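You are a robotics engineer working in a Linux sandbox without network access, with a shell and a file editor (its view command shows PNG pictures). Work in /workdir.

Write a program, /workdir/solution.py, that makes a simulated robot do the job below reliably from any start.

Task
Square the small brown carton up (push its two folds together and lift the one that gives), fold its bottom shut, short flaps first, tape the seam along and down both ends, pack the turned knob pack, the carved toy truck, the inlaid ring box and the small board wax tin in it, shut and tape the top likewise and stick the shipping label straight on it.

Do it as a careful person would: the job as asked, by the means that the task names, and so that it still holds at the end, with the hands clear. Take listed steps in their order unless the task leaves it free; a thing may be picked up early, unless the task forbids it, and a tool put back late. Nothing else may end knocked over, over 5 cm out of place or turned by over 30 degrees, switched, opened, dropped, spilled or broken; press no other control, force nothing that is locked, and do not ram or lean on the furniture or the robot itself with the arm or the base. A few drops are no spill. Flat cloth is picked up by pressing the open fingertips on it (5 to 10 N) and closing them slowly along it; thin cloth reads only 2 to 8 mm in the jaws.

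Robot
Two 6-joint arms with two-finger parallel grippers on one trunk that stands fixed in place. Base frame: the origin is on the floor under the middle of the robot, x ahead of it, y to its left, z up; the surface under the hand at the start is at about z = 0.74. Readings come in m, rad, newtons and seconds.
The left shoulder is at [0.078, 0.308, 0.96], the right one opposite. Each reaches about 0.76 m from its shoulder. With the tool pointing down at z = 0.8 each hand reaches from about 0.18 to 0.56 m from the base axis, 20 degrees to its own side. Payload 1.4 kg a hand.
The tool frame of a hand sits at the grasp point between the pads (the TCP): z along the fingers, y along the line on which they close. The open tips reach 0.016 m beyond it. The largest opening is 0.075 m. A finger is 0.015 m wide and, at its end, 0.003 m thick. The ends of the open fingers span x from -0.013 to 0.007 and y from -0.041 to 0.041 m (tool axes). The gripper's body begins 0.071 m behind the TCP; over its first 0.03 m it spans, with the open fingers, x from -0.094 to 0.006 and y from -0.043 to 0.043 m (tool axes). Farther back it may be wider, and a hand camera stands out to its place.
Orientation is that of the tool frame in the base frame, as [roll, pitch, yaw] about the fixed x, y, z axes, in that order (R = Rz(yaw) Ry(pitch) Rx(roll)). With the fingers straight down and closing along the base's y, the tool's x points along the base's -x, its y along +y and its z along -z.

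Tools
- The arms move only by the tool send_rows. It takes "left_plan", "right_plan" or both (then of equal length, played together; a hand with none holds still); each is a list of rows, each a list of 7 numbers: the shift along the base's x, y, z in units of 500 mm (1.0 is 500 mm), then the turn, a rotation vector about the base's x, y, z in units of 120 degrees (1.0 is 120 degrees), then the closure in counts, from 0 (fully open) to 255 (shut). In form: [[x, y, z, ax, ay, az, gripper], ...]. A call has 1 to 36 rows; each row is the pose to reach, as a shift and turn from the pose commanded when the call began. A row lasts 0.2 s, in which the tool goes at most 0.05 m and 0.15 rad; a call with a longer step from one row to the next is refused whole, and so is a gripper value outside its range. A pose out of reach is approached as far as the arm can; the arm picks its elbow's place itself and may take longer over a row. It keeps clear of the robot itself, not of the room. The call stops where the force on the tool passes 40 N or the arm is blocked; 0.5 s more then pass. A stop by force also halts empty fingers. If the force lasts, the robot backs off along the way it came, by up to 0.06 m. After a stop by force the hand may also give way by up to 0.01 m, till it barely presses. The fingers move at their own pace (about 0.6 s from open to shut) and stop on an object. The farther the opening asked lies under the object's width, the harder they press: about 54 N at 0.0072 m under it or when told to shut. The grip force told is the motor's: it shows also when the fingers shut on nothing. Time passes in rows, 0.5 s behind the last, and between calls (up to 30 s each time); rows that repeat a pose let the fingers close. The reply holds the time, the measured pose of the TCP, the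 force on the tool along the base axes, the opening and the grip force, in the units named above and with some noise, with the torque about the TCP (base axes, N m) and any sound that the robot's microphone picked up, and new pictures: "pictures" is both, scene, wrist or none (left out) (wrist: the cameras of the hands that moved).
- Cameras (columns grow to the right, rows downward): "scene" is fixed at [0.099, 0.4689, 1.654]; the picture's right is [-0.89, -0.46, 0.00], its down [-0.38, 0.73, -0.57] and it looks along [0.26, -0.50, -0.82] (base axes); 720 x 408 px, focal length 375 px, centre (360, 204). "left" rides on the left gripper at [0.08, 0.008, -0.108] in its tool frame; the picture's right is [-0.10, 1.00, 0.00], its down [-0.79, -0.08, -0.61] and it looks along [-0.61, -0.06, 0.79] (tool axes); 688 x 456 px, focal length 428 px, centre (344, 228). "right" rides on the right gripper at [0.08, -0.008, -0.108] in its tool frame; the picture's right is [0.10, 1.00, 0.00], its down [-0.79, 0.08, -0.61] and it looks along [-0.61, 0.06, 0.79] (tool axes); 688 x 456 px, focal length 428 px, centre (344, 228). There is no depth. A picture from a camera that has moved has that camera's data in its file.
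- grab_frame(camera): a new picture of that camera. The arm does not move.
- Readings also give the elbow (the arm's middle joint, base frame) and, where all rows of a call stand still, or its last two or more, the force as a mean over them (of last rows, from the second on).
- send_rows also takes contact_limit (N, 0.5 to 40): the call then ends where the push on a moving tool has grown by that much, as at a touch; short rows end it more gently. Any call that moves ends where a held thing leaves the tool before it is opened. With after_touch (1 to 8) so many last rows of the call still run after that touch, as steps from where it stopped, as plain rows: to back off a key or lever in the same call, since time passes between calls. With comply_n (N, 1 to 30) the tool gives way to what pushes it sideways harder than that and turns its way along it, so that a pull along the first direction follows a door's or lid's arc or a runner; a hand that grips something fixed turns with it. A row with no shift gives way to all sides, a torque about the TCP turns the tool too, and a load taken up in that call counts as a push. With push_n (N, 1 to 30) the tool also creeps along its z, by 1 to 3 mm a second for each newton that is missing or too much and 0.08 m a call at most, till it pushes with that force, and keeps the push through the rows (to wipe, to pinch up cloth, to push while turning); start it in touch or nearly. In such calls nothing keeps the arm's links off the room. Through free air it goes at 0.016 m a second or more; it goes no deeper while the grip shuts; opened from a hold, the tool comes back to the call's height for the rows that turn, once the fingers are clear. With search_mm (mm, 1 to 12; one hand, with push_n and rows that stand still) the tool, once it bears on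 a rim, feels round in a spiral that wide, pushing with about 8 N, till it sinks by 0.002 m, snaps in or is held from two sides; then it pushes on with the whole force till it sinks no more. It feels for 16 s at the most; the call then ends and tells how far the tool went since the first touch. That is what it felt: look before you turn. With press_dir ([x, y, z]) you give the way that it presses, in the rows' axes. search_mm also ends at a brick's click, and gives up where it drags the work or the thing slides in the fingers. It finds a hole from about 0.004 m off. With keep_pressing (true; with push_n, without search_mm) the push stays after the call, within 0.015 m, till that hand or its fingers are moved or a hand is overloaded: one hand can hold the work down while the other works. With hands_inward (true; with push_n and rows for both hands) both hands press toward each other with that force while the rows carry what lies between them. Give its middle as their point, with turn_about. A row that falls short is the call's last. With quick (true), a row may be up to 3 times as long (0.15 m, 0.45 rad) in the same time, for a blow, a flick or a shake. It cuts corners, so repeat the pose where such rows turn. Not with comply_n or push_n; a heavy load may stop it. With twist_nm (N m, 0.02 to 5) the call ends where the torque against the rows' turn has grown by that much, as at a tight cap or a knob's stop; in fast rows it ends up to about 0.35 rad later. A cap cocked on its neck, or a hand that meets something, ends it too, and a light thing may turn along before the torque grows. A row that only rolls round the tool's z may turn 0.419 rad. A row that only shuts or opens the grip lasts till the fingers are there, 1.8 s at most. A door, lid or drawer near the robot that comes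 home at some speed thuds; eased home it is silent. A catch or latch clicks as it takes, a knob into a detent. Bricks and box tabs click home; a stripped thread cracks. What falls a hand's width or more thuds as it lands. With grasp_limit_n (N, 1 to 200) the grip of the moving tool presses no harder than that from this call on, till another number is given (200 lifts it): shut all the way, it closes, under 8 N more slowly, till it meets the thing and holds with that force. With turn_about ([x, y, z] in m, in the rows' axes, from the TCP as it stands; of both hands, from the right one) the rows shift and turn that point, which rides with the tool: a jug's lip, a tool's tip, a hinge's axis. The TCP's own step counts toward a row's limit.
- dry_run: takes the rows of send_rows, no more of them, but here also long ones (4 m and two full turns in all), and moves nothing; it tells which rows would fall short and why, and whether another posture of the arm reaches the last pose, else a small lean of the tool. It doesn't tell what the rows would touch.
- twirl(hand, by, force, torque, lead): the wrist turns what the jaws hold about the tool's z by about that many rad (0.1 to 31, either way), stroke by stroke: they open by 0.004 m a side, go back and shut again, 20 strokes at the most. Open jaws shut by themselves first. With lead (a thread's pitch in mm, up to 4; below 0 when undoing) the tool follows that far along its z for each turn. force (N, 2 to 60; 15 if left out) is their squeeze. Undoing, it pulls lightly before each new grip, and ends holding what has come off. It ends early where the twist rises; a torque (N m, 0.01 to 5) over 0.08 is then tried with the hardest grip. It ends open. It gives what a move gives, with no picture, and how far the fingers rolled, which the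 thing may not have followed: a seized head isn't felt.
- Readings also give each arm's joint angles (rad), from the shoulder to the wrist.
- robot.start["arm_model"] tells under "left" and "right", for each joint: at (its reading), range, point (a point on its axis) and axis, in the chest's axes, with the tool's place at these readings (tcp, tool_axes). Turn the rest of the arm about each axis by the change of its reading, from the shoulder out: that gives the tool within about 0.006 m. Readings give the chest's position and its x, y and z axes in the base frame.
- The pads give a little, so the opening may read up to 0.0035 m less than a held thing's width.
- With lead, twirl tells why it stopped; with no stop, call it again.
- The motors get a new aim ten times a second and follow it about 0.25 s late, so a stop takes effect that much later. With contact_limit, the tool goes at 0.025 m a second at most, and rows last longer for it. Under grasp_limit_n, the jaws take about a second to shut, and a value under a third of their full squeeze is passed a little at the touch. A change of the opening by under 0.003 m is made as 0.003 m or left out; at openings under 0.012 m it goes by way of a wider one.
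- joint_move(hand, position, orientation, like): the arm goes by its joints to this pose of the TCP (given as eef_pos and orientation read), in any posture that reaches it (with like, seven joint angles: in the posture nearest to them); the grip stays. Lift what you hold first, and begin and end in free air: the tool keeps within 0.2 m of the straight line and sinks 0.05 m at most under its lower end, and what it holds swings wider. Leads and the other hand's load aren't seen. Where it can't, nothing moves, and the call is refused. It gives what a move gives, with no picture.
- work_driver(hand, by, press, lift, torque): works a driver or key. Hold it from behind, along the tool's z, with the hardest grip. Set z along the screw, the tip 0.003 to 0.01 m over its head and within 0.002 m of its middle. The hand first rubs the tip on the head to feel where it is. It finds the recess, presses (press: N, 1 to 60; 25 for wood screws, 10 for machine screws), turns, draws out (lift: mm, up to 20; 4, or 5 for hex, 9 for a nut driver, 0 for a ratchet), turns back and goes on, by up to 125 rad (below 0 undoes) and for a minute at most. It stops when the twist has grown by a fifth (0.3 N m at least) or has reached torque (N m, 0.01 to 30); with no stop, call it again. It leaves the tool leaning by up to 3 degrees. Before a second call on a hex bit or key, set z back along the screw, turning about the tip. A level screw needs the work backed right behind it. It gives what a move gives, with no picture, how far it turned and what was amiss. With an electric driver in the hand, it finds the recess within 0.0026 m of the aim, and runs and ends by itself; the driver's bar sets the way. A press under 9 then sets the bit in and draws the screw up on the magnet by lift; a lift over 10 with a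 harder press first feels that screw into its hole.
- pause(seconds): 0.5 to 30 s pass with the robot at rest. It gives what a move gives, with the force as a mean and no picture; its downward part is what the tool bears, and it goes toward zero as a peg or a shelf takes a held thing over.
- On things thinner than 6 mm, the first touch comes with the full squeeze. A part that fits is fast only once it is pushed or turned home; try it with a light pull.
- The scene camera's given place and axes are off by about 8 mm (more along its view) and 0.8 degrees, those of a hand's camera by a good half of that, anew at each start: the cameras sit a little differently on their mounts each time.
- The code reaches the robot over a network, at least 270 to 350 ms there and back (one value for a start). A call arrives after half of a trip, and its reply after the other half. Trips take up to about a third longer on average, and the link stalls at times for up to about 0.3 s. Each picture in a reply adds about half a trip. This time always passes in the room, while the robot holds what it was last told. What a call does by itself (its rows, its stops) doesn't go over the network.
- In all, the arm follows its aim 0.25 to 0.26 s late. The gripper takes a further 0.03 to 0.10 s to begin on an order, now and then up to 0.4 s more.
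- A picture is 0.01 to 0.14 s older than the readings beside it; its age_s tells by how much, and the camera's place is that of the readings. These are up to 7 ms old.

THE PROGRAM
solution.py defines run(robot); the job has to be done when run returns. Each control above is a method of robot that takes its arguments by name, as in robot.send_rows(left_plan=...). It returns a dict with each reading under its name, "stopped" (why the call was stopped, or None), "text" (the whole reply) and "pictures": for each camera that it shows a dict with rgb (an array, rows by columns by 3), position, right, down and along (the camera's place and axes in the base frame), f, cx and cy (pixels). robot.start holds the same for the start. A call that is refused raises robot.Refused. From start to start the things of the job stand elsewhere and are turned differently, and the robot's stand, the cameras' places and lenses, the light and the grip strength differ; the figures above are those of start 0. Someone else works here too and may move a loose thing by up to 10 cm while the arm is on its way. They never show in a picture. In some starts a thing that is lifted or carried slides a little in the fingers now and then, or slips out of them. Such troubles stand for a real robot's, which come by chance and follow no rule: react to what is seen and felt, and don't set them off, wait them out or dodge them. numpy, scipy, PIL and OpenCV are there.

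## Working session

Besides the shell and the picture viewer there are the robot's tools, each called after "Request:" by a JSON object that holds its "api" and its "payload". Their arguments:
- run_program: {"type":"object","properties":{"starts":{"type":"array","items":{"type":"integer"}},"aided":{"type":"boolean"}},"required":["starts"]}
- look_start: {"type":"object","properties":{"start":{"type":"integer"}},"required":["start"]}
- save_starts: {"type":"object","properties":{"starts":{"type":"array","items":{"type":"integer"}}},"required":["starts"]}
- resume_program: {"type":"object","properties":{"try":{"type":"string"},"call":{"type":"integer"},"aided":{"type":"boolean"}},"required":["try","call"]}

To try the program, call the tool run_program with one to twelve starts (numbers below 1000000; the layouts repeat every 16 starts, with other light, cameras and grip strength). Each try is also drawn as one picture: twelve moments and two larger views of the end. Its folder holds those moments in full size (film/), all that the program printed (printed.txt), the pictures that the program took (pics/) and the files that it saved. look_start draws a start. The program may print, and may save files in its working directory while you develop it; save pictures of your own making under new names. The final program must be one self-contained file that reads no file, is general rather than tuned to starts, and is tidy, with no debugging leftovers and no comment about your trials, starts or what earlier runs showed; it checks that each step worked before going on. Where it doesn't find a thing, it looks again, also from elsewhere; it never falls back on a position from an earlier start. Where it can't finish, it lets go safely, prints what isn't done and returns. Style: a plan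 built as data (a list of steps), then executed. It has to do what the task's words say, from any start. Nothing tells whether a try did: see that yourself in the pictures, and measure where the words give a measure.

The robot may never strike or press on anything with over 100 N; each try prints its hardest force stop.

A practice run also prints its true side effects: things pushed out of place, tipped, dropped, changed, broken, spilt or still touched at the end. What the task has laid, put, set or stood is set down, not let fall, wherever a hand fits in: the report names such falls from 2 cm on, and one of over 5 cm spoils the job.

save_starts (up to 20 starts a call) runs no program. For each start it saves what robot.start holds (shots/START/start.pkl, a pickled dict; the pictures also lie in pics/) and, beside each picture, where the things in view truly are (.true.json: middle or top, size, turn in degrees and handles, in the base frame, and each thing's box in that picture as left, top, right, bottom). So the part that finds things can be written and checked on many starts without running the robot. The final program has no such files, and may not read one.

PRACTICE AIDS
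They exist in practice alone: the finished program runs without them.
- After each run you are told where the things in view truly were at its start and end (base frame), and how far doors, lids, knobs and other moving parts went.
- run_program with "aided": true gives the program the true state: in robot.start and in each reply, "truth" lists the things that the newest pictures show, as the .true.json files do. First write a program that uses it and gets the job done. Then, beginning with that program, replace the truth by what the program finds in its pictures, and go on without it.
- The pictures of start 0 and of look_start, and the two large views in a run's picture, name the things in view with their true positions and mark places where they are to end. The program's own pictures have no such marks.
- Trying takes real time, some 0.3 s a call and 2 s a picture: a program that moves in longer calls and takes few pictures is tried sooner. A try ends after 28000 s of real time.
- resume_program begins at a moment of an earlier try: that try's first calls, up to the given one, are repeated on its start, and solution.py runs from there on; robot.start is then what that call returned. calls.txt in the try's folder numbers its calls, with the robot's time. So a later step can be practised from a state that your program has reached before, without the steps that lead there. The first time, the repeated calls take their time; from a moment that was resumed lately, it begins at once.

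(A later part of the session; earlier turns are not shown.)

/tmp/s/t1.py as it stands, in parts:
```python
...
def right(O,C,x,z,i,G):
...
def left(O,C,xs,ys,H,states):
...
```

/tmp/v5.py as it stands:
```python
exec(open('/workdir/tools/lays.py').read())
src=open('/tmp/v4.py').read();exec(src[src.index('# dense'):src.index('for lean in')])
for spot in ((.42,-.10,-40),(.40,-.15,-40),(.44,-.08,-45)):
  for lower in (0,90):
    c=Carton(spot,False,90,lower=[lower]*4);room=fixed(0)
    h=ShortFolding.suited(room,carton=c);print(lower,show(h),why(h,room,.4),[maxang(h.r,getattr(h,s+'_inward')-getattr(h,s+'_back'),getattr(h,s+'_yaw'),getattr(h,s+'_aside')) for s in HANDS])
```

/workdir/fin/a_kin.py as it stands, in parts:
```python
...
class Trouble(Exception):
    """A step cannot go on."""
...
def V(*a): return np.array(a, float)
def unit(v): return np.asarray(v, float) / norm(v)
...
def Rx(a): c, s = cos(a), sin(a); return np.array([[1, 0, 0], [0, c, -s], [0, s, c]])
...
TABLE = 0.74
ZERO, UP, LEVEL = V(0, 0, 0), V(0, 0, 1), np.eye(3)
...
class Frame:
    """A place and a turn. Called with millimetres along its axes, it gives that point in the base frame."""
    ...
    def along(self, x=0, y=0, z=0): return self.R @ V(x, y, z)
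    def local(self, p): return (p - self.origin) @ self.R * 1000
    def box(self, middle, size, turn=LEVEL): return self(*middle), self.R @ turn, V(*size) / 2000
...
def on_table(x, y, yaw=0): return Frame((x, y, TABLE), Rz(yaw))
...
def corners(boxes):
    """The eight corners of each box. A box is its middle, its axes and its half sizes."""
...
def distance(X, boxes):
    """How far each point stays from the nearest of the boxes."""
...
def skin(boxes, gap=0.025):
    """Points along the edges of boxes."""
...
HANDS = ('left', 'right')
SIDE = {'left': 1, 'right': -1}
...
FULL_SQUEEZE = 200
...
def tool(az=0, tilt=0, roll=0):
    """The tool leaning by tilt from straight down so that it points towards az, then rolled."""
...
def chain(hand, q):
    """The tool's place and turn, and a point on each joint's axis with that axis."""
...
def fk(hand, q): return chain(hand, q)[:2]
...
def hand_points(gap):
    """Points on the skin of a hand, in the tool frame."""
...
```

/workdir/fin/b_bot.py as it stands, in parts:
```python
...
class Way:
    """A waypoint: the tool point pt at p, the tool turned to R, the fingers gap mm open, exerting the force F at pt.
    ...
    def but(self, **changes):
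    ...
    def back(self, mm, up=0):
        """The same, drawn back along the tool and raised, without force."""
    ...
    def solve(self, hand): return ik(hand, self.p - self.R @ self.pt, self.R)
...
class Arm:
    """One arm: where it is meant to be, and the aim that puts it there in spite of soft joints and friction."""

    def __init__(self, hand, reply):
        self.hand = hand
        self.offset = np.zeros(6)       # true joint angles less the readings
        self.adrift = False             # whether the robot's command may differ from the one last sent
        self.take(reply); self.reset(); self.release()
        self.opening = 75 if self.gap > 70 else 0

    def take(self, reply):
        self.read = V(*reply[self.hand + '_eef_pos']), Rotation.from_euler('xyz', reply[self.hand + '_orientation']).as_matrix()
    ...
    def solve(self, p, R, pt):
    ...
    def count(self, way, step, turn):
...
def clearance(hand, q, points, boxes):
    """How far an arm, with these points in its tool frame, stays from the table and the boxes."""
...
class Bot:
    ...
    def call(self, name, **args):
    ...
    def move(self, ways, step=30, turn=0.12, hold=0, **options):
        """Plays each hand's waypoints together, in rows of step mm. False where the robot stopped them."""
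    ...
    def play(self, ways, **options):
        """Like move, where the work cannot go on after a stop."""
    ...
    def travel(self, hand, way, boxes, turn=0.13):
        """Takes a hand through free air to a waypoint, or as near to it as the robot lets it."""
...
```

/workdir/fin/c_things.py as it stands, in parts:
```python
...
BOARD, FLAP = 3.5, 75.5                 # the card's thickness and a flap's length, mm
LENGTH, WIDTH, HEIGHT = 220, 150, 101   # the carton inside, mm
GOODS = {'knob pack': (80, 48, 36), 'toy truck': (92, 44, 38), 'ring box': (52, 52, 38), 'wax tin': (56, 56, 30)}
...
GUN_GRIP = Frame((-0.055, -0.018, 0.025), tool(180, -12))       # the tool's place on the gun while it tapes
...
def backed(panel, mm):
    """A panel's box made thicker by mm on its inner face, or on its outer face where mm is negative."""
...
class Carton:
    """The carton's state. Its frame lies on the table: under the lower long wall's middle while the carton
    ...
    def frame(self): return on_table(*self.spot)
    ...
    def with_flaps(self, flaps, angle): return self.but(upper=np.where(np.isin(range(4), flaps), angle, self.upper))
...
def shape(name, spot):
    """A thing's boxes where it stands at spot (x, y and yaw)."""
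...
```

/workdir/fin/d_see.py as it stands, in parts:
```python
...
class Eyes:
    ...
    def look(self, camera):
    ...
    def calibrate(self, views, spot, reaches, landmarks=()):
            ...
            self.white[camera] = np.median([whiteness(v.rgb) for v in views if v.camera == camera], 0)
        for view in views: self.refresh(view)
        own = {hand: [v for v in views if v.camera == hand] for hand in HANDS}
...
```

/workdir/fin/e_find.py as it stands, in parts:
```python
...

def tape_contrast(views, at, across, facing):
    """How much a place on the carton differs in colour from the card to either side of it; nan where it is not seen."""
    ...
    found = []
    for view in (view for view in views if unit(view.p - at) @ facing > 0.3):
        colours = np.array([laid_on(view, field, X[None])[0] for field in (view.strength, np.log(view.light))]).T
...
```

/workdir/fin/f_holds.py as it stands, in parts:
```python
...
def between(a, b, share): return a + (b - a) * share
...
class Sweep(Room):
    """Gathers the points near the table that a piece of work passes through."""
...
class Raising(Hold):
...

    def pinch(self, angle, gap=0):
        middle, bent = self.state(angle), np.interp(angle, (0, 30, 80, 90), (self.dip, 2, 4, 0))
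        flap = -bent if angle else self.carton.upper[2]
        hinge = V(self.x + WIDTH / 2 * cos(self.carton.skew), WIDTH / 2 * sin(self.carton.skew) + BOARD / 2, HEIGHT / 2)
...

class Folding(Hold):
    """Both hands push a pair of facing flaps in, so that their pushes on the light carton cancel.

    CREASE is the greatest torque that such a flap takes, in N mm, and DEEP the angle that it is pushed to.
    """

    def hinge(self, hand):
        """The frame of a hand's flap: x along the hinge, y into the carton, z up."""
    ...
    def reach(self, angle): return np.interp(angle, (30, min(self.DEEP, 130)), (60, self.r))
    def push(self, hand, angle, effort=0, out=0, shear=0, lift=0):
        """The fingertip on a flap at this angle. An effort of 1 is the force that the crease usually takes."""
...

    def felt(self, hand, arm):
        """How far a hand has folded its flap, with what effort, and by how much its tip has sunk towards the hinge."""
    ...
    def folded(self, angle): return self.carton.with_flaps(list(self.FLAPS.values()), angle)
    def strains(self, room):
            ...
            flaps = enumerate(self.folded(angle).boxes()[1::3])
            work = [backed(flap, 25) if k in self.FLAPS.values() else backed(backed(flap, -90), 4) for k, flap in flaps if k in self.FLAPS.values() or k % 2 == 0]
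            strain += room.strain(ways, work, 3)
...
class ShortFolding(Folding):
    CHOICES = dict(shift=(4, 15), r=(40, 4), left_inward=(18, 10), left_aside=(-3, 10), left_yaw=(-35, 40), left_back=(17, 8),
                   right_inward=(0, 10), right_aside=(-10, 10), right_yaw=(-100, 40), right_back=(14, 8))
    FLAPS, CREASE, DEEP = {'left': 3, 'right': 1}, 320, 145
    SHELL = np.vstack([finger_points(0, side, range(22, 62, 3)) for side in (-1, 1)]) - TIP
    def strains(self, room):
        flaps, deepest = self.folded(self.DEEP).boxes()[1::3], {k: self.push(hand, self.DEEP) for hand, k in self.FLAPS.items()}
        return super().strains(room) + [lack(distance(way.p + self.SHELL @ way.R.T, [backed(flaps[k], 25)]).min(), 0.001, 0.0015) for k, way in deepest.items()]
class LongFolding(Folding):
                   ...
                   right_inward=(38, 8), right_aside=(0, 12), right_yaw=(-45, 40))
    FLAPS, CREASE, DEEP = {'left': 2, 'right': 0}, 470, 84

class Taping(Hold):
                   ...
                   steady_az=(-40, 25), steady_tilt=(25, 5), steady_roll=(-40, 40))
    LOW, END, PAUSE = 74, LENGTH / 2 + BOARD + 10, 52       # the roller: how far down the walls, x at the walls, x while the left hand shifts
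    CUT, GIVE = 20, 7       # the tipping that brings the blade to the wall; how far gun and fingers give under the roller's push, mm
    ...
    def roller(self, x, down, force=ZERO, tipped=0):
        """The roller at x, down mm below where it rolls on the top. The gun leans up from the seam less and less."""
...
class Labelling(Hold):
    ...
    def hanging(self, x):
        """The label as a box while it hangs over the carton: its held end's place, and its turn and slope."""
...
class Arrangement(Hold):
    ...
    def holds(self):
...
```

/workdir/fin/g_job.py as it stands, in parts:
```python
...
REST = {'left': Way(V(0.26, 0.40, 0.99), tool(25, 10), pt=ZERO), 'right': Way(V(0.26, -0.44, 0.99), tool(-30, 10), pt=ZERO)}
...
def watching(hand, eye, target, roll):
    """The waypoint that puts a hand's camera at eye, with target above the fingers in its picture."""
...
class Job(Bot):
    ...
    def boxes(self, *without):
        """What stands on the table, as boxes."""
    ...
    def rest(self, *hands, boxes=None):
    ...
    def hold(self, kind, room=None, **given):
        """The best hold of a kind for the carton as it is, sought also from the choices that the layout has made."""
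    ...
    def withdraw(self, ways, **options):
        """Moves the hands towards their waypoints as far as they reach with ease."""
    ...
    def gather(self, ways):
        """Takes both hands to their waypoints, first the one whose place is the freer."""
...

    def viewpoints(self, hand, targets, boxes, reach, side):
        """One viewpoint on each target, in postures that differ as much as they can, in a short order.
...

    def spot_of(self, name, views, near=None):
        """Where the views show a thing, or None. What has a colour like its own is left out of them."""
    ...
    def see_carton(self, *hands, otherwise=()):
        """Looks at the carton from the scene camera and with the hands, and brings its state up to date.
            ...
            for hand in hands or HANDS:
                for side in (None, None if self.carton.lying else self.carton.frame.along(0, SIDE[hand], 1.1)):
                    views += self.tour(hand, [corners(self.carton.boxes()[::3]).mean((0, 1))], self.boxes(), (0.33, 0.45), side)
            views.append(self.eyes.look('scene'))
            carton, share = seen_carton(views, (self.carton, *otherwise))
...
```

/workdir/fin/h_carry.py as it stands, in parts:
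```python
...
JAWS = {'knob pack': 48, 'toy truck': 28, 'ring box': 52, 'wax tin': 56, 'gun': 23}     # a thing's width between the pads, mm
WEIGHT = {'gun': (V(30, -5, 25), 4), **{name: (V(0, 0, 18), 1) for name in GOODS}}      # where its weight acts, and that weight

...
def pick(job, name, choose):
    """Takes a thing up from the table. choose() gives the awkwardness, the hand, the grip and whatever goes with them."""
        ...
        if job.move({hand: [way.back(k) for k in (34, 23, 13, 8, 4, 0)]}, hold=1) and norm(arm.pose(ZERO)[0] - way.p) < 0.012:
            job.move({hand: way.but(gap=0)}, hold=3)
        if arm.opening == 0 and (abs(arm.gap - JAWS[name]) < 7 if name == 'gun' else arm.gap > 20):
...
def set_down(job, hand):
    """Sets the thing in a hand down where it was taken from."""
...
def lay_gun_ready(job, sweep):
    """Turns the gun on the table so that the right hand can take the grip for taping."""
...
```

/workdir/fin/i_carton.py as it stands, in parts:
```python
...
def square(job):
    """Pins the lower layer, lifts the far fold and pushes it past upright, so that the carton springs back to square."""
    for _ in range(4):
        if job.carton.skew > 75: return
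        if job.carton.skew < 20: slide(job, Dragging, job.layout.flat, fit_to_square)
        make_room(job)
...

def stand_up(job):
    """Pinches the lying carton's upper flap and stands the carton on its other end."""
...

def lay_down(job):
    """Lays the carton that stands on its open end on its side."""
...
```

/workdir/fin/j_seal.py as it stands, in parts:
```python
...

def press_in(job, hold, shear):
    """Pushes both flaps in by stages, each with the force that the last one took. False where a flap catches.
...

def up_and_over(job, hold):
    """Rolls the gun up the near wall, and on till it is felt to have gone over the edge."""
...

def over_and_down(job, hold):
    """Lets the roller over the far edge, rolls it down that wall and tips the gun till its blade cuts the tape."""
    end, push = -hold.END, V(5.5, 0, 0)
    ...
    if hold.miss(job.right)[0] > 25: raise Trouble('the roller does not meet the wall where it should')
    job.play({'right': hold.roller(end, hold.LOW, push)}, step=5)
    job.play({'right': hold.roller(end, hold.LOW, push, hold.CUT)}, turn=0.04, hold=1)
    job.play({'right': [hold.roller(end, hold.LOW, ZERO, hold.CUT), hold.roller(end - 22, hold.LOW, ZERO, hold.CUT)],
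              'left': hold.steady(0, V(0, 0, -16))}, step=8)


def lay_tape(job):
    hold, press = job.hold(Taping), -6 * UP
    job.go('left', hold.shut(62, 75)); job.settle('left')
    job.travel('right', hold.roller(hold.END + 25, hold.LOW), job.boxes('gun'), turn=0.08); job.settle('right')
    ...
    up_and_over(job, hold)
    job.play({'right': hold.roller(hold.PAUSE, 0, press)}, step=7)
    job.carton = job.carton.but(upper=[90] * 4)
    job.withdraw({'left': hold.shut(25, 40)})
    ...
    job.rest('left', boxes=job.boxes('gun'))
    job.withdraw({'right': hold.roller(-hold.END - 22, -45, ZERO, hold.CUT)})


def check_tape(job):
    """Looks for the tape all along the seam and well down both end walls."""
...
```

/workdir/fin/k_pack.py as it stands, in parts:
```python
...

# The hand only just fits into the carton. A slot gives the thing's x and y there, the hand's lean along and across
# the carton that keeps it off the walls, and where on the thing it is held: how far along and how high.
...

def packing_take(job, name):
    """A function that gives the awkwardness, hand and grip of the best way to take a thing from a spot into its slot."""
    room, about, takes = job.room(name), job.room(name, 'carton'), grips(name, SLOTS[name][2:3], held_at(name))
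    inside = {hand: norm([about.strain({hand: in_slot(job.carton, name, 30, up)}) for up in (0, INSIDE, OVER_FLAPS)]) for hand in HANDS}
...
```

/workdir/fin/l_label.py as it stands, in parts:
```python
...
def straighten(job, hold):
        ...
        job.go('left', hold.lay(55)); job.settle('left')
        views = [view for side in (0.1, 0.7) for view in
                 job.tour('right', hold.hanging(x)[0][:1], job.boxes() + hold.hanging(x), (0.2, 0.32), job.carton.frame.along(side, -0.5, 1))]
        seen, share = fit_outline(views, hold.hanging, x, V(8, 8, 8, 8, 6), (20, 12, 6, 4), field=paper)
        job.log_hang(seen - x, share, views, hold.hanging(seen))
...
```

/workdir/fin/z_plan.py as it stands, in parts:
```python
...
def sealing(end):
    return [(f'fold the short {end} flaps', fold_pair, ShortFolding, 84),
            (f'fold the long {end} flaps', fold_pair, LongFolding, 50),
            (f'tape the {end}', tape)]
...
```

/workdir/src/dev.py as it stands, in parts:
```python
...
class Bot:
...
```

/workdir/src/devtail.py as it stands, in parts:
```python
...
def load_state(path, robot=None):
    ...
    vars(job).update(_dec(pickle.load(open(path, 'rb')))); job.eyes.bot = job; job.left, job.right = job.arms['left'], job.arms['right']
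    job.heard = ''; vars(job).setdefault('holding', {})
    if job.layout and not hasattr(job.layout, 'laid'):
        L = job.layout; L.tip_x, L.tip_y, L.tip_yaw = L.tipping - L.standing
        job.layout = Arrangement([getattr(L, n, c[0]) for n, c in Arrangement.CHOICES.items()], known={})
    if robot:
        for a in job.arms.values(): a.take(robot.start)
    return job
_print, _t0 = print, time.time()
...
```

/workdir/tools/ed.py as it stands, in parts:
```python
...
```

```bash
cd /workdir && cat > /tmp/p5.py <<'EOF'
exec(open('/workdir/tools/ed.py').read())
cut('fin/g_job.py','    def viewpoints(','    def spot_of(','''    def viewpoints(self, hand, targets, boxes, reach, sides):
        """One viewpoint on each target, in postures that differ as much as they can, in a short order.

        sides gives for the first targets from about which way they are to be seen.
        """
        points, own_room, chosen = hand_points(0.075), self.own_room(hand), []
        for target, side in itertools.zip_longest(targets, sides):
            fine = []
            for spread in np.linspace(0.1, 0.5, 600 if side is None else 2000):
                slant = unit(V(*self.rng.normal(size=2) * 0.55, 1) if side is None else unit(side) + self.rng.normal(size=3) * spread)
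                way = watching(hand, target + slant * self.rng.uniform(*reach), target, self.rng.uniform(-180, 180))
                q, margin = way.solve(hand)
                ordinary = slant[2] > 0.6 and abs(q[4] - math.pi / 2) < 0.9 and margin > 0.2 and chain(hand, q)[2][3:, 0].min() > 0.14
                if ordinary and own_room(q) > 0.02 and clearance(hand, q, points, boxes) > 0.035:
                    unlike = [norm((q - c) * V(1.5, 1.5, 1.5, 1, 1, 0.6)) for c, _ in chosen] or [-norm(q - self.arms[hand].q)]
                    fine.append((min(unlike), q, way))
                    if len(fine) == (25 if side is None else 6): break
            if fine: chosen.append(max(fine, key=lambda f: f[0])[1:])
        q = self.arms[hand].q
        while chosen:
            q, way = chosen.pop(int(np.argmin([abs(c - q).max() for c, _ in chosen])))
            yield way

    def tour(self, hand, targets, boxes, reach=(0.27, 0.42), sides=()):
        """Takes a hand's picture of each target that it can get a view of."""
        for way in self.viewpoints(hand, targets, boxes, reach, sides):
            try: self.travel(hand, way, boxes)
            except Trouble: continue
            yield self.eyes.look(hand)

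''')
cut('fin/g_job.py',"                for side in (None, None if","            views.append(self.eyes.look('scene'))","""                middle, sides = corners(self.carton.boxes()[::3]).mean((0, 1)), [self.carton.frame.along(0, SIDE[hand], 1.1)]
                views += self.tour(hand, [middle] * 2, self.boxes(), (0.33, 0.45), () if self.carton.lying else sides)
""")
sub('fin/l_label.py',
"""        views = [view for side in (0.1, 0.7) for view in
                 job.tour('right', hold.hanging(x)[0][:1], job.boxes() + hold.hanging(x), (0.2, 0.32), job.carton.frame.along(side, -0.5, 1))]
""","""        sides = [job.carton.frame.along(ahead, -0.5, 1) for ahead in (0.1, 0.7)]
        views = list(job.tour('right', hold.hanging(x)[0][:1] * 2, job.boxes() + hold.hanging(x), (0.2, 0.32), sides))
""")
EOF
python3 /tmp/p5.py; cat > /tmp/v7.py <<'EOF'
exec(open('/workdir/tools/L.py').read())
for s in (16,17,18,20,22,23):
    job=load_state(f'/workdir/runs/094_start{s}/s15.pkl');job.left.q,job.right.q=[REST[h].solve(h)[0] for h in HANDS]
    for h in HANDS: job.arms[h].sent=fk(h,job.arms[h].q)
    at=job.carton.frame;m=corners(job.carton.boxes()[::3]).mean((0,1));o=[];t=time.time()
    for h in HANDS: o+=[h[0]]+[fmt(unit(w.p-m)@at.R,1) for w in job.viewpoints(h,[m]*2,job.boxes(),(.33,.45),[at.along(0,SIDE[h],1.1)])]
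    m=at(0,0,150);o+=['lab']+[fmt(unit(w.p-m)@at.R,1) for w in job.viewpoints('right',[m]*2,job.boxes(),(.2,.32),[at.along(a,-.5,1) for a in (.1,.7)])]
    print(s,*o,round(time.time()-t,1))
EOF
python3 /tmp/v7.py
```

```text
16 l [-0.5 0.5 0.8] [-0.7 0.2 0.7] r [0.2 -0.7 0.7] [-0.1 -0.5 0.8] lab [-0.1 -0.6 0.8] [0.5 -0.4 0.8] 0.2
17 l [-0.4 0.4 0.8] [-0.6 -0.0 0.8] r [-0.1 -0.7 0.7] [-0.4 -0.1 0.9] lab [0.1 -0.5 0.8] [0.7 -0.4 0.6] 0.3
18 l [-0.5 0.5 0.7] [-0.4 -0.6 0.7] r [-0.0 -0.6 0.8] [0.2 -0.7 0.7] lab [0.1 -0.5 0.8] [0.5 -0.3 0.8] 0.3
20 l [-0.6 0.5 0.6] [-0.6 -0.4 0.7] r [-0.0 -0.7 0.7] [-0.1 -0.6 0.8] lab [0.0 -0.5 0.9] [0.3 -0.5 0.8] 0.4
22 l [-0.5 0.3 0.8] [-0.7 -0.0 0.7] r [-0.0 -0.7 0.7] [-0.1 -0.5 0.8] lab [-0.1 -0.6 0.8] [0.4 -0.5 0.7] 0.3
23 l [-0.6 0.5 0.7] [-0.7 -0.0 0.7] r [-0.0 -0.7 0.7] [-0.0 -0.7 0.7] lab [0.0 -0.4 0.9] [0.4 -0.5 0.8] 0.3
```

```bash
cd /workdir && awk '/^14 fold/,/^15 tape/' runs/094_start16/log.txt | cut -c1-200 | tr '\n' '|' | sed 's/heard: //g;s/  */ /g'; echo; echo; awk '/^14 fold/,/^15 tape/' runs/094_start17/log.txt | cut -c1-200 | tr '\n' '|' | sed 's/heard: //g;s/  */ /g'; echo; echo;  awk '/^5 fold/,/^6 tape/' runs/094_start17/log.txt | cut -c1-200 | tr '\n' '|' | sed 's/heard: //g;s/  */ /g'; ls runs/094_start16
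```

```text
14 fold the long top flaps #799 cpu4 real2419 | Taping 83 40.00 -62 28 -15 51 -50 27 -47 | 0.1| #819 rip| #829 snap| #831 rip| #833 snap| see #854 [433 -68 -39] 0.76 n5 sk90 [90 90 90 90] err[-2 6 2]1| tape [0.29 0.18 3.28 0.24 0.21 0.30 0.11 0.16 0.12] bt=49 ft=53 lt=88 lW=90 rt=87 c[479 -15 792]-40/90|15 tape the top #858 cpu4 real2631 |

14 fold the long top flaps #823 cpu4 real2465 | gun #823 0.0 r0[373 -660 -20][373 -560 50]| Taping 83 40.04 -63 28 -34 53 -36 31 -42 | 0.1| #863 rip, snap, rip| #864 snap, rip, rip| #867 rip| #869 rip, rip| #870 rip| #873 rip, rip, rip| #875 rip| #876 rip, snap, rip| #877 snap| #882 NOTE stopped in row 33 (right hand): the held thing left the tool; the commanded pose is now th []| see #898 [405 -154 -47] 0.84 n5 sk90 [90 90 90 90] err[-9 -10 2]1| tape [0.64 0.65 0.65 0.70 0.72 0.17 0.22 0.11 0.14] bt=90 ft=90 lt=90 lW=89 rt=90 c[475 -102 792]-48/90|15 tape the top #902 cpu5 real2714 |

5 fold the long bottom flaps #346 cpu4 real977 | gun #346 0.0 r10[433 -660 -20][373 -560 50]| Taping 82 40.27 -65 29 -54 49 -40 33 -53 | 0.5| #386 rip| #388 rip| #393 rip| #394 rip| #395 rip| #398 rip, rip, rip| #400 rip| #401 rip| #402 snap| see #424 [403 -159 -44] 0.86 n5 sk88 [90 90 90 90] err[-11 -8 0]1| tape [0.65 0.70 0.70 0.72 0.75 0.06 0.12 nan nan] bb=90 fb=90 lb=90 lW=88 rb=90 c[361 -214 866]-45/90| TROUBLE #426 tape: the tape does not lie as it should| see #437 [403 -159 -43] 0.78 n4 sk86 [90 90 90 90] err[-12 -8 0]2| Taping 83 40.89 -63 29 -56 51 -39 31 -52 | 0.8| #464 rip| #465 rip| #468 rip| #470 rip| #471 rip| #474 rip, rip, rip| #476 rip| #477 rip| #478 snap| see #499 [402 -156 -45] 0.81 n5 sk89 [90 90 90 90] err[-11 -10 0]-0| tape [0.69 0.73 0.74 0.72 0.75 0.26 0.18 nan nan] bb=90 bt=2 fb=90 lb=90 lW=88 rb=90 c[362 -210 866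]-45/90|6 tape the bottom #501 cpu15 real1540 |calls.txt
fail.pkl
film
film.png
log.txt
peek.png
pics
printed.txt
s1.pkl
s10.pkl
s11.pkl
s12.pkl
s13.pkl
s14.pkl
s15.pkl
s16.pkl
s17.pkl
s18.pkl
s2.pkl
s3.pkl
s4.pkl
s5.pkl
s6.pkl
s7.pkl
s8.pkl
s9.pkl
solution.py
```

```bash
cd /workdir && sed -n '815,836p' runs/094_start16/calls.txt | cut -c1-110; python3 - <<'EOF'
import re
for s in (16,17,18,20,22,23):
    L=open(f'/workdir/runs/094_start{s}/log.txt').read().split('\n');o=''
    for l in L:
        if 'Taping' in l: o+='\n   T'
        m=re.match(r'  #(\d+) heard: (.*)',l)
        if m and o: o+=f" {m[1][1:]}{m[2].replace('rip','r').replace('snap','S').replace(', ','')}"
        if l.startswith('  tape'): o+=' '+re.sub(r'.*\] (.*) c\[.*',r'\1',l)[:24]
    print(s,o)
EOF
```

```text
815 1902.9 s send_rows
816 1905.8 s send_rows
817 1908.5 s send_rows
818 1910.8 s send_rows
819 1912.1 s send_rows
820 1913.2 s send_rows
821 1914.3 s send_rows
822 1915.5 s send_rows
823 1916.5 s send_rows
824 1917.7 s send_rows
825 1919.9 s send_rows
826 1922.6 s send_rows
827 1924.4 s send_rows
828 1928.0 s send_rows
829 1932.8 s send_rows
830 1936.0 s send_rows
831 1937.8 s send_rows
832 1940.5 s send_rows
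833 1943.4 s send_rows
834 1945.3 s send_rows
835 1947.2 s send_rows
836 1951.3 s send_rows
16 
   T 95r 96r 99r 00r 01r 04rrr 05r 06r 07r 08S bb=90 fb=90 ft=2 lb=91 l
   T 19r 29S 31r 33S bt=49 ft=53 lt=88 lW=90 
17 
   T 86r 88r 93r 94r 95r 98rrr 00r 01r 02S bb=90 fb=90 lb=90 lW=88 
   T 64r 65r 68r 70r 71r 74rrr 76r 77r 78S bb=90 bt=2 fb=90 lb=90 l
   T 63rSr 64Srr 67r 69rr 70r 73rrr 75r 76rSr 77S bt=90 ft=90 lt=90 lW=89 
18 
   T 02r 03r 08r 09r 12rrr 13r 14r 15r 16S bb=90 fb=90 lb=90 lW=89 
   T 83r 84Sr 85r 89r 90r 93rrr 95r 96rSr 97S bt=90 ft=90 lt=90 lW=90 
20 
   T 06r 07r 11r 13r 14r 17rrr 19r 20r 21S bb=90 fb=90 lb=90 lW=89 
   T 90r 91r 02S 05r 06S bt=6 ft=53 lt=88 lW=89 r
   T 69r 70r 82S 85r 86rS 92thud bt=4 ft=52 lt=88 lW=89 r
22 
   T 03r 04r 07r 09rr 13rrr 15r 16r 17S bb=90 fb=90 lb=90 lW=90  49crack
   T 54r 64S 67r 68rS bt=12 ft=53 lt=87 lW=90 
   T 30r 40S 43r 44S bt=9 ft=53 lt=87 lW=90 r
   T 00r 10S 13r 14rS bt=27 ft=53 lt=87 lW=90 
23 
   T 90r 92r 95r 97r 98r 01rrr 02r 03r 04r 05S bb=90 fb=90 lb=91 lW=90 
   T 78r 89S 92r 93S ft=53 lt=88 lW=89 rt=86
   T 45r 56S ft=53 lt=88 lW=89 rt=87
   T 23r 35S 38r 39S ft=53 lt=88 lW=89 rt=87
```

View /workdir/runs/094_start16/peek.png

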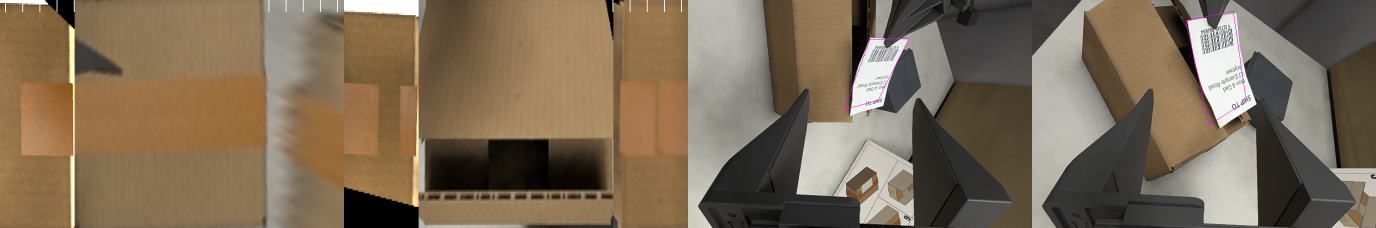

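```bash
cd /workdir && ls runs/094_start16/film; ls runs/094_start16/pics | tail -42 | grep png | tr '\n' ' '; python3 tools/lg.py 094_start16 13 15 900 | grep -v heard
```

```text
00_0s.png
01_84s.png
02_230s.png
03_440s.png
04_735s.png
05_962s.png
06_1328s.png
07_1624s.png
08_1853s.png
09_2083s.png
10_2156s.png
11_2204s.png
946_left.png 948_left.png 950_right.png 952_right.png 953_scene.png 955_right.png 957_right.png 958_scene.png 963_left.png 965_left.png 967_right.png 969_right.png 970_scene.png 972_right.png 975_right.png 976_scene.png 981_left.png 983_left.png 985_right.png 987_right.png 988_scene.png   ShortFolding 10 37 23 -5 -28 13 0 -10 -103 14 | 0.3
[-5 -6] [1.5 -0.3] [-1 1]; [13 10] [1.8 1.2] [-0 3] 12 16; [27 34] [1.3 0.5] [-0 -5] 24 37; [44 57] [1.1 0.6] [-3 -6] 40 59; [59 78] [1.2 0.8] [-6 -7] 54 77; [75 94] [0.7 0.8] [-6 -8] 69 91; [83 107] [0.9 1.1] [-7 -10] 77 104; [89 116] [1.0 1.1] [-8 -12] 83 113; [93 119] [1.0 1.6] [-7 -12] 86 116; [94 122] [1.3 2.1] [-5 -11] 88 119; [65 73] [0.6 0.3] [1 -4] 61 74; [80 94] [1.1 0.7] [-1 -8] 74 92; [90 111] [1.2 1.1] [-3 -10] 84 109; [94 123] [1.5 1.1] [-2 -12] 88 120; [98 124] [1.8 1.3] [-1 -11] 121; [67 73] [0.5 0.1] [5 -5] 62 75; [83 94] [1.2 0.6] [1 -7] 76 92; [95 111] [1.4 1.0] [-2 -10] 89 109; [99 123] [1.9 1.3] [0 -11] 92 120; [104 127] [2.1 1.5] [2 -10] 96 124; [105 133] [2.4 1.5] [2 -8] 98 129; [68 75] [0.5 0.0] [7 -6] 64 76; [86 94] [1.3 0.7] [2 -7] 80 92; [98 111] [1.8 0.8] [-2 -7] 93 109; [105 123] [2.3 1.3] [0 -8] 98 119; [108 132] [2.4 1.4] [2 -8] 102 128; [67 73] [0.4 0.3] [
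  TROUBLE #717 fold_pair: a flap does not stay folded
  see #729 [411 -82 -36] 0.81 n5 sk90 [1 84 1 84] err[-4 7 2]1
  ShortFolding 11 37 20 -4 -35 17 -2 -13 -104 12 | 0.2
[-6 -4] [1.2 -0.6] [-1 4] 84 81; [23 34] [0.7 -0.0] [-12 -3] 84 81; [44 75] [0.3 0.2] [-10 -16] 84 81; [64 96] [0.5 0.3] [3 -16] 84 94; [91 109] [0.3 0.9] [8 -16] 85 107; [113 130] [1.0 0.9] [-1 -15] 114 124; [130 143] [1.1 1.3] [-4 -9] 135 134; [140 144] [1.2 1.7] [-4 -9] 145 134; [139 145] [1.3 2.1] [-4 -9] 144 134 x5; [140 145] [1.7 2.2] [-4 -9] 144 134 x11; [69 78] [0.3 0.2] [4 -4] 87 81; [96 105] [0.8 0.7] [6 -7] 91 102; [117 127] [0.9 0.9] [-1 -12] 118 123; [135 141] [0.9 1.3] [-4 -11] 136 134; [142 142] [1.0 1.8] [-6 -10] 144 134; see #776 [415 -83 -33] 0.88 n5 sk90 [-2 84 -0 84] err[-0 6 2]1
13 fold the short top flaps #776 cpu13 real2359 
  LongFolding -0 52 35 15 -77 38 -0 -46 | 0.0
[-5 -6] [-0.2 1.8] [2 0] 87 81; [15 13] [0.8 1.5] [-1 2] 14 14 87 81; [21 22] [1.1 2.0] [7 13] 18 21 87 81; [20 30] [1.4 2.6] [8 12] 20 24 87 82; [22 41] [1.5 2.5] [9 27] 22 26 87 83; [53 61] [0.2 2.1] [-7 21] 43 54 88 87; [73 92] [0.6 2.6] [-7 13] 73; [90 93] [0.7 2.9] [1 6] 88; see #799 [429 -64 -38] 0.82 n5 sk90 [53 84 54 84] err[-2 8 2]1
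14 fold the long top flaps #799 cpu4 real2419 
  Taping 83 40.00 -62 28 -15 51 -50 27 -47 | 0.1
  see #854 [433 -68 -39] 0.76 n5 sk90 [90 90 90 90] err[-2 6 2]1
  tape [0.29 0.18 3.28 0.24 0.21 0.30 0.11 0.16 0.12] bt=49 ft=53 lt=88 lW=90 rt=87 c[479 -15 792]-40/90
15 tape the top #858 cpu4 real2631 
```

```bash
cd /workdir && cat > /tmp/p6.py <<'EOF'
exec(open('/workdir/tools/ed.py').read())
sub('fin/b_bot.py',
"""        self.adrift = False             # whether the robot's command may differ from the one last sent
""","",
"""    def __init__(self, hand, reply):
        self.hand = hand
""","""    adrift = False                      # whether the robot's command may differ from the one last sent

    def __init__(self, hand, reply):
        self.hand = hand
""",
'''in spite of soft joints and friction."""

    adrift''','''in spite of soft joints and friction."""
    adrift''')
sub('fin/f_holds.py',
"""    def pinch(self, angle, gap=0):
        middle, bent = self.state(angle), np.interp(angle, (0, 30, 80, 90), (self.dip, 2, 4, 0))
""","""    def bent(self, angle): return np.interp(angle, (0, 30, 80, 90), (self.dip, 2, 4, 0))

    def pinch(self, angle, gap=0):
        middle, bent = self.state(angle), self.bent(angle)
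""",
"class Folding(Hold):",'''class Shifting(Raising):
    """The same pinch moves the standing carton to the spot goal. While it stands on its flaps it is lifted a little."""

    def bent(self, angle): return 0

    def state(self, angle):
        at, lift = on_table(*between(self.carton.spot, self.goal, angle / 90)), 12 * (0 < angle < 90 and self.carton.lower.min() < 45)
        return Frame(at(0, 0, self.carton.rim - HEIGHT / 2 + lift), at.R)


class Folding(Hold):''',
"""    CREASE is the greatest torque that such a flap takes, in N mm, and DEEP the angle that it is pushed to.
""","""    CREASE is the greatest torque that such a flap takes, in N mm. It is pushed to the angle DEEP and springs back
    to REST. A flap that is folded already is braced against BRACE mm from its hinge.
""",
"""    def felt(self, hand, arm):""","""    def brace(self, hand, effort):
        \"\"\"The fingertip on a folded flap, which it presses flat so that the carton stays while the other flap is pushed.\"\"\"
        return self.push(hand, 90, lift=self.BRACE - self.reach(90)).but(F=self.hinge(hand).along(0, 2.5, -14) * effort)

    def felt(self, hand, arm):""",
"FLAPS, CREASE, DEEP = {'left': 3, 'right': 1}, 320, 145","FLAPS, CREASE, DEEP, REST, BRACE, CLEAR = {'left': 3, 'right': 1}, 320, 147, 84, 8, 9",
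"FLAPS, CREASE, DEEP = {'left': 2, 'right': 0}, 470, 84","FLAPS, CREASE, DEEP, REST, BRACE, CLEAR = {'left': 2, 'right': 0}, 470, 84, 50, 52, 4",
"backed(backed(flap, -90), 4)","backed(backed(flap, -90), self.CLEAR)",
"LOW, END, PAUSE = 74,","LOW, END, PAUSE = 66,")
cut('fin/j_seal.py','def press_in(','def up_and_over(','''SHEARS = (0, 0.7, 1.4, 2.1, -1.5, -2.3, -3.1, -3.9, 0, 0.7, -0.7)       # N


def press_in(job, hold, hands):
    """Pushes the flaps in by stages, each with the force that the last one took. False where a flap catches for good.

    While the flaps pass the rim, a shear pulls the carton square so that they fit between its walls. Where one catches
    on a wall, more shear is tried, and then less.
    """
    shears = list(np.clip(0.27 * (90 - job.carton.skew), 0, 1.8) * (hold.DEEP > 90) + V(*SHEARS))
    efforts, lifts, history = np.ones(len(hands)), np.zeros(len(hands)), [np.full(len(hands), -90)] * 2
    for _ in range(34):
        angles, felt, sunk = np.transpose([hold.felt(hand, job.arms[hand]) for hand in hands])
        job.log_fold(angles, felt, sunk)
        if all((angles > hold.DEEP - 4) | (angles > hold.DEEP - 17) & (angles < history[-2] + 3)): return True
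        if 70 < angles.min() < min(100, history[-1].min() + 2.5): shears.pop(0)
        if not shears or np.ptp(angles) > 60 or any((sunk > 15) & (angles < 45)): break
        history.append(angles)
        if angles.mean() > 12: efforts = np.clip(0.3 * efforts + 0.7 * felt, 0.8, 1.7)
        lifts = np.clip(lifts + 0.7 * sunk, 0, 12)
        goals = np.minimum(np.maximum(angles, 0) + 13, min(max(angles.min(), 0) + 28, hold.DEEP))
        job.move({hand: hold.push(hand, goal, effort, 0, shears[0] * (50 < angles.min() < 100), lift)
                  for hand, goal, effort, lift in zip(hands, goals, efforts, lifts)}, step=5)
    return False


def fold_pair(job, kind):
    """Pushes two facing flaps well past where they are to stay, and holds them there while their creases set."""
    def standing(): return [hand for hand in HANDS if job.carton.upper[kind.FLAPS[hand]] < 0.7 * kind.REST]
    def pushes(*steps): return {hand: [hold.push(hand, *step) for step in steps] for hand in hands}

    hold, hands = job.hold(kind), standing() or HANDS
    starts = {hand: hold.push(hand, 0, 0, 24) if hand in hands else hold.brace(hand, 0).back(0, 30) for hand in HANDS}
    job.gather({hand: way.back(0, 30) for hand, way in starts.items()})
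    for hand in {*HANDS} - {*hands}: job.move({hand: [hold.brace(hand, 0.3), hold.brace(hand, 1)]}, step=8, hold=2)
    job.move(pushes((0, 0, 24), (0, 0, 5)), step=15)
    done = press_in(job, hold, hands)
    if done: job.call('pause', seconds=CREASE_SETS)
    reached = min(hold.DEEP, *(hold.felt(hand, job.arms[hand])[0] for hand in hands))
    job.move(pushes(*[(angle,) for angle in reached * V(0.8, 0.65, 0.47)]), step=15)
    job.withdraw({hand: arm.goal().back(0, 60) for hand, arm in job.arms.items()})
    job.carton = job.carton.with_flaps([kind.FLAPS[hand] for hand in hands], kind.REST if done else max(0.5 * reached, 0))
    job.see_carton()
    return done and not standing()


def fold_short(job):
    bring_back(job)
    if not fold_pair(job, ShortFolding): raise Trouble('a short flap does not stay folded')


def fold_long(job):
    """Folds the long flaps. They wedge on a short flap that has sprung up too far, which is then folded again."""
    bring_back(job)
    if fold_pair(job, LongFolding): return
    if job.carton.upper[::2].max() < 25: fold_short(job)
    raise Trouble('a long flap does not stay folded')


''')
sub('fin/j_seal.py',
"""    job.play({'right': hold.roller(end, hold.LOW, push)}, step=5)
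    job.play({'right': hold.roller(end, hold.LOW, push, hold.CUT)}, turn=0.04, hold=1)
    job.play({'right': [hold.roller(end, hold.LOW, ZERO, hold.CUT), hold.roller(end - 22, hold.LOW, ZERO, hold.CUT)],
""","""    job.heard = ''
    job.play({'right': hold.roller(end, hold.LOW, push)}, step=5)
    for tipped in hold.CUT + V(0, 6, 12):
        job.play({'right': hold.roller(end, hold.LOW, push, tipped)}, turn=0.04, hold=1)
        if 'snap' in job.heard: break
    job.play({'right': [hold.roller(end, hold.LOW, ZERO, hold.CUT), hold.roller(end - 22, hold.LOW, ZERO, hold.CUT)],
""",
"def lay_tape(job):\n","def lay_tape(job):\n    \"\"\"Tapes the seam in one stroke. Tells whether the tape was heard to pay out all along it without tearing.\"\"\"\n",
"""    job.play({'right': hold.roller(hold.PAUSE, 0, press)}, step=7)
""","""    job.heard = ''
    job.play({'right': hold.roller(hold.PAUSE, 0, press)}, step=7)
""",
"""    over_and_down(job, hold)
""","""    laid = job.heard.count('rip') >= 3 and 'snap' not in job.heard
    over_and_down(job, hold)
""",
"""    job.withdraw({'right': hold.roller(-hold.END - 22, -45, ZERO, hold.CUT)})
""","""    job.withdraw({'right': hold.roller(-hold.END - 22, -45, ZERO, hold.CUT)})
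    if not laid: job.carton = hold.carton
    return laid
""")
cut('fin/j_seal.py','def check_tape(',None,'''def tape_seen(job):
    """Whether the flaps are seen to stay shut, with tape all along their seam."""
    views = job.see_carton()
    at, top = job.carton.frame, job.carton.rim + BOARD
    contrasts = V(*[tape_contrast(views, at(x, 0, top), at.along(0, 1)) for x in range(-90, 91, 45)])
    job.log_tape(contrasts, views)
    return job.carton.upper.min() > 80 and not (contrasts < 0.15).any()


def tape(job):
    if job.carton.upper[::2].min() < 0.7 * LongFolding.REST: fold_long(job)
    lay_gun_ready(job, Sweep(*[hold for _, hold in job.layout.holds()][2:]))
    pick(job, 'gun', lambda: (0, 'right', GUN_GRIP))
    laid = lay_tape(job)
    set_down(job, 'right')
    if not (tape_seen(job) and laid): raise Trouble('the tape does not lie as it should')
''')
sub('fin/e_find.py',"def tape_contrast(views, at, across, facing):","def tape_contrast(views, at, across):",
"    for view in (view for view in views if unit(view.p - at) @ facing > 0.3):","    for view in views:")
sub('fin/z_plan.py',"fold_pair, ShortFolding, 84)","fold_short)","fold_pair, LongFolding, 50)","fold_long)")
cut('fin/i_carton.py','def stand_up(','def lay_down(','''def carry_by_flap(job, kind):
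    """Pinches a long flap, and takes the carton by it to where it is to stand."""
    hold, before = job.hold(kind, goal=job.layout.standing), job.carton
    job.rest('right')
    job.gather({'left': hold.pinch(0, 44).back(60)})
    job.move({'left': hold.pinch(0, 44)}, step=15, hold=1)
    job.move({'left': hold.pinch(0, 0)}, hold=3)
    if not 1.2 < job.left.gap < 6: raise Trouble('the flap is not between the fingers')
    job.move({'left': [hold.pinch(angle) for angle in range(10, 91, 10)]}, step=12, turn=0.08, hold=1)
    job.move({'left': hold.pinch(90, 40)}, hold=2)
    job.withdraw({'left': hold.pinch(90, 40).back(55)})
    job.carton = job.carton.but(spot=hold.goal, lying=False)
    job.see_carton(otherwise=[before])


def stand_up(job):
    """Stands the lying carton on its far end."""
    if job.carton.lying:
        make_room(job)
        carry_by_flap(job, Raising)
    if job.carton.lying: raise Trouble('the carton does not stand')


def bring_back(job):
    """Takes the open carton back to its place where it has strayed from it."""
    off = job.carton.spot - job.layout.standing
    if (norm(off[:2]) > 0.032 or abs(off[2]) > 11) and job.carton.upper[2] < 25: carry_by_flap(job, Shifting)


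''')
sub('fin/h_carry.py',
"job.move({hand: way.but(gap=0)}, hold=3)","job.move({hand: way.but(gap=0)}, hold=5, grasp_limit_n=FULL_SQUEEZE if name == 'gun' else GENTLE_SQUEEZE)",
"WEIGHT = {","GENTLE_SQUEEZE = 20     # N\nWEIGHT = {")
cut('fin/k_pack.py','# The hand only just fits','def packing_take(','''# The hand only just fits into the carton, and the short flaps swing down to 40 mm above its floor, so the taller things go
# in the middle. A slot gives the thing's x, y and z there, the hand's lean along and across the carton that keeps it off
# the walls, and where on the thing it is held: how far along and how high.
SLOTS = {'knob pack': (-12, 21, 0, -4, 8, 10, 32), 'toy truck': (-12, -34, 0, 0, -6, 5, 34),
         'ring box': (-3, 19, 36, 4, 4, 0, 32), 'wax tin': (66, -6, 0, 32, -1, -2, 28)}
INSIDE, OVER_FLAPS = 65, 200    # mm above the floor


def held_at(name): return V(SLOTS[name][5], 0, SLOTS[name][6])


def in_slot(carton, name, gap=None, up=0, aside=ZERO):
    """The waypoint at which a held thing stands on one of its bottom edges in its slot, or up mm on the way there."""
    at, (x, y, z, lean, cant) = carton.frame, SLOTS[name][:5]
    y, lean, cant = between(V(y, lean, cant), V(10, max(lean, 5), 8), np.interp(up, (INSIDE, OVER_FLAPS), (0, 1)))
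    edge = V(0, math.copysign(GOODS[name][1] / 2, cant), 0)
    place = V(x, y, 2 * BOARD + up + z * (1 - up / OVER_FLAPS)) + aside - edge + Rx(cant) @ (edge + held_at(name))
    return Way(at(*place), at.R @ Rx(cant) @ tool(0, lean), gap, pt=ZERO)


''')
sub('fin/k_pack.py',"SLOTS[name][2:3]","SLOTS[name][3:4]",
"""    for _ in range(4):
        hand, _ = pick""","""    for _ in range(4):
        bring_back(job)
        hand, _ = pick""")
EOF
python3 /tmp/p6.py; python3 /tmp/v5.py | sed 's/left_/l/g;s/right_/r/g;s/np.float64//g'
```

```text
0 shift=32 r=38 linward=17 laside=-1 lyaw=-13 lback=20 rinward=-12 raside=-14 ryaw=-117 rback=11 | 1.5 r:lim=0.6 l:lim=0.6 l:work=0.7 r:work=1.2 apart=1.5 other=1.3 [(155.0), (155.5)]
90 shift=30 r=36 linward=15 laside=-1 lyaw=-8 lback=22 rinward=-4 raside=-13 ryaw=-115 rback=18 | 1.1 l:work=0.8 r:work=0.7 apart=0.9 other=1.1 [(163.0), (155.0)]
0 shift=24 r=36 linward=19 laside=-4 lyaw=-7 lback=17 rinward=-7 raside=-11 ryaw=-118 rback=13 | 1.3 l:work=0.8 r:work=0.9 apart=1.1 other=1.3 [(156.5), (154.0)]
90 shift=31 r=38 linward=17 laside=-1 lyaw=-14 lback=21 rinward=-2 raside=-8 ryaw=-108 rback=19 | 1.5 l:work=1.0 r:work=0.8 apart=1.5 other=1.3 [(155.5), (155.0)]
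0 shift=32 r=36 linward=18 laside=-2 lyaw=-14 lback=21 rinward=-10 raside=-15 ryaw=-119 rback=12 | 1.8 r:lim=1.8 apart=1.2 l:lim=0.5 l:work=0.4 r:work=1.7 other=1.1 [(155.0), (155.0)]
90 shift=28 r=33 linward=19 laside=-4 lyaw=-8 lback=18 rinward=-3 raside=-9 ryaw=-132 rback=14 | 1.1 r:lim=0.8 r:work=1.1 other=0.9 [(157.0), (153.0)]
```

```bash
cd /workdir && cat > /tmp/p7.py <<'EOF'
exec(open('/workdir/tools/ed.py').read())
sub('fin/f_holds.py',"self.folded(self.DEEP).boxes()[1::3], {k: self.push(hand, self.DEEP) for","self.folded(self.DEEP - 9).boxes()[1::3], {k: self.push(hand, self.DEEP - 9) for",
"""    CHOICES = dict(shift=(4, 15), r=(40, 4), left_inward=(18, 10), left_aside=(-3, 10), left_yaw=(-35, 40), left_back=(17, 8),
                   right_inward=(0, 10), right_aside=(-10, 10), right_yaw=(-100, 40), right_back=(14, 8))""",
"""    CHOICES = dict(shift=(20, 15), r=(39, 4), left_inward=(18, 10), left_aside=(-3, 10), left_yaw=(-20, 30), left_back=(18, 8),
                   right_inward=(-4, 10), right_aside=(-10, 10), right_yaw=(-108, 40), right_back=(14, 8))""")
EOF
python3 /tmp/p7.py; python3 /tmp/v5.py | sed 's/left_/l/g;s/right_/r/g;s/np.float64//g'; cat > /tmp/v8.py <<'EOF'
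exec(open('/workdir/tools/lays.py').read())
c=Carton((.42,-.10,-40),False,90,lower=[90]*4);B=c.boxes();at=c.frame;placed=[]
for n in GOODS:
    x,y,z=SLOTS[n][:3];o=n
    for up in (0,30,65,110,160,200):
        g={'toy truck':38}.get(n,JAWS[n]+10) if up<66 else JAWS[n]
        w=in_slot(c,n,g,up);P=w.p+hand_points(g/1000)@w.R.T
        wall=distance(P,B[::3]+B[1::3]).min();gd=distance(P,placed).min()
        grip=Frame(held_at(n)/1000,tool(0,SLOTS[n][3]));S=w.p+grip.local(skin(shape(n,ZERO),.008)-UP*TABLE)/1000@w.R.T
        o+=f' | {up}: w{wall*1000:.0f} g{min(gd*1000,99):.0f} t{min(distance(S,placed+B[::3]+B[1::3]).min()*1000,99):.0f} q{w.solve("right")[1]:.2f}/{w.solve("left")[1]:.2f}'
    print(o);placed.append(at.box((x,y,7+z+GOODS[n][2]/2),GOODS[n]))
for a in (100,110,120,130,140,147): print(a,[round(distance(skin([b],.004),c.with_flaps([1,3],a).boxes()[1::3][1::2]).min()*1000) for b in placed],end='; ')
EOF
python3 /tmp/v8.py
```

```text
0 shift=32 r=34 linward=15 laside=-3 lyaw=-19 lback=18 rinward=-8 raside=-18 ryaw=-115 rback=9 | 0.4 r:lim=0.4 [(153.0), (149.5)]
90 shift=30 r=37 linward=18 laside=-3 lyaw=-9 lback=19 rinward=-3 raside=-12 ryaw=-113 rback=12 | 0.2  [(155.5), (149.5)]
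0 shift=33 r=37 linward=20 laside=-3 lyaw=-19 lback=20 rinward=-6 raside=-14 ryaw=-112 rback=10 | 0.3  [(149.5), (149.5)]
90 shift=31 r=39 linward=16 laside=-1 lyaw=-7 lback=19 rinward=-2 raside=-8 ryaw=-106 rback=12 | 0.2  [(157.5), (149.0)]
0 shift=40 r=39 linward=16 laside=2 lyaw=-20 lback=20 rinward=-11 raside=-19 ryaw=-118 rback=9 | 1.2 r:lim=0.7 apart=0.5 r:work=1.2 [(150.0), (152.0)]
90 shift=31 r=35 linward=18 laside=-4 lyaw=-18 lback=16 rinward=-2 raside=-15 ryaw=-114 rback=14 | 0.2  [(149.0), (149.0)]
knob pack | 0: w5 g99 t30 q0.60/-0.45 | 30: w5 g99 t30 q0.57/-0.47 | 65: w5 g99 t30 q0.52/-0.51 | 110: w21 g99 t34 q0.47/-0.51 | 160: w39 g99 t37 q0.38/-0.54 | 200: w64 g99 t48 q0.25/-0.59
toy truck | 0: w0 g2 t5 q0.60/-0.32 | 30: w0 g14 t9 q0.55/-0.34 | 65: w0 g47 t19 q0.44/-0.38 | 110: w18 g92 t34 q0.39/-0.42 | 160: w53 g99 t49 q0.32/-0.49 | 200: w71 g99 t52 q0.25/-0.56
ring box | 0: w0 g13 t1 q0.56/-0.27 | 30: w0 g38 t23 q0.52/-0.30 | 65: w0 g66 t30 q0.46/-0.34 | 110: w24 g99 t33 q0.43/-0.41 | 160: w39 g99 t37 q0.35/-0.50 | 200: w63 g99 t52 q0.25/-0.58
wax tin | 0: w4 g7 t4 q0.75/0.07 | 30: w4 g21 t4 q0.72/0.05 | 65: w7 g39 t15 q0.66/0.01 | 110: w14 g66 t16 q0.61/-0.06 | 160: w31 g99 t16 q0.52/-0.17 | 200: w57 g99 t34 q0.43/-0.28
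100 [45, 43, 10, 51]; 110 [32, 30, 9, 38]; 120 [20, 18, 14, 26]; 130 [9, 8, 21, 16]; 140 [7, 1, 30, 6]; 147 [14, 8, 37, 1]; 
```

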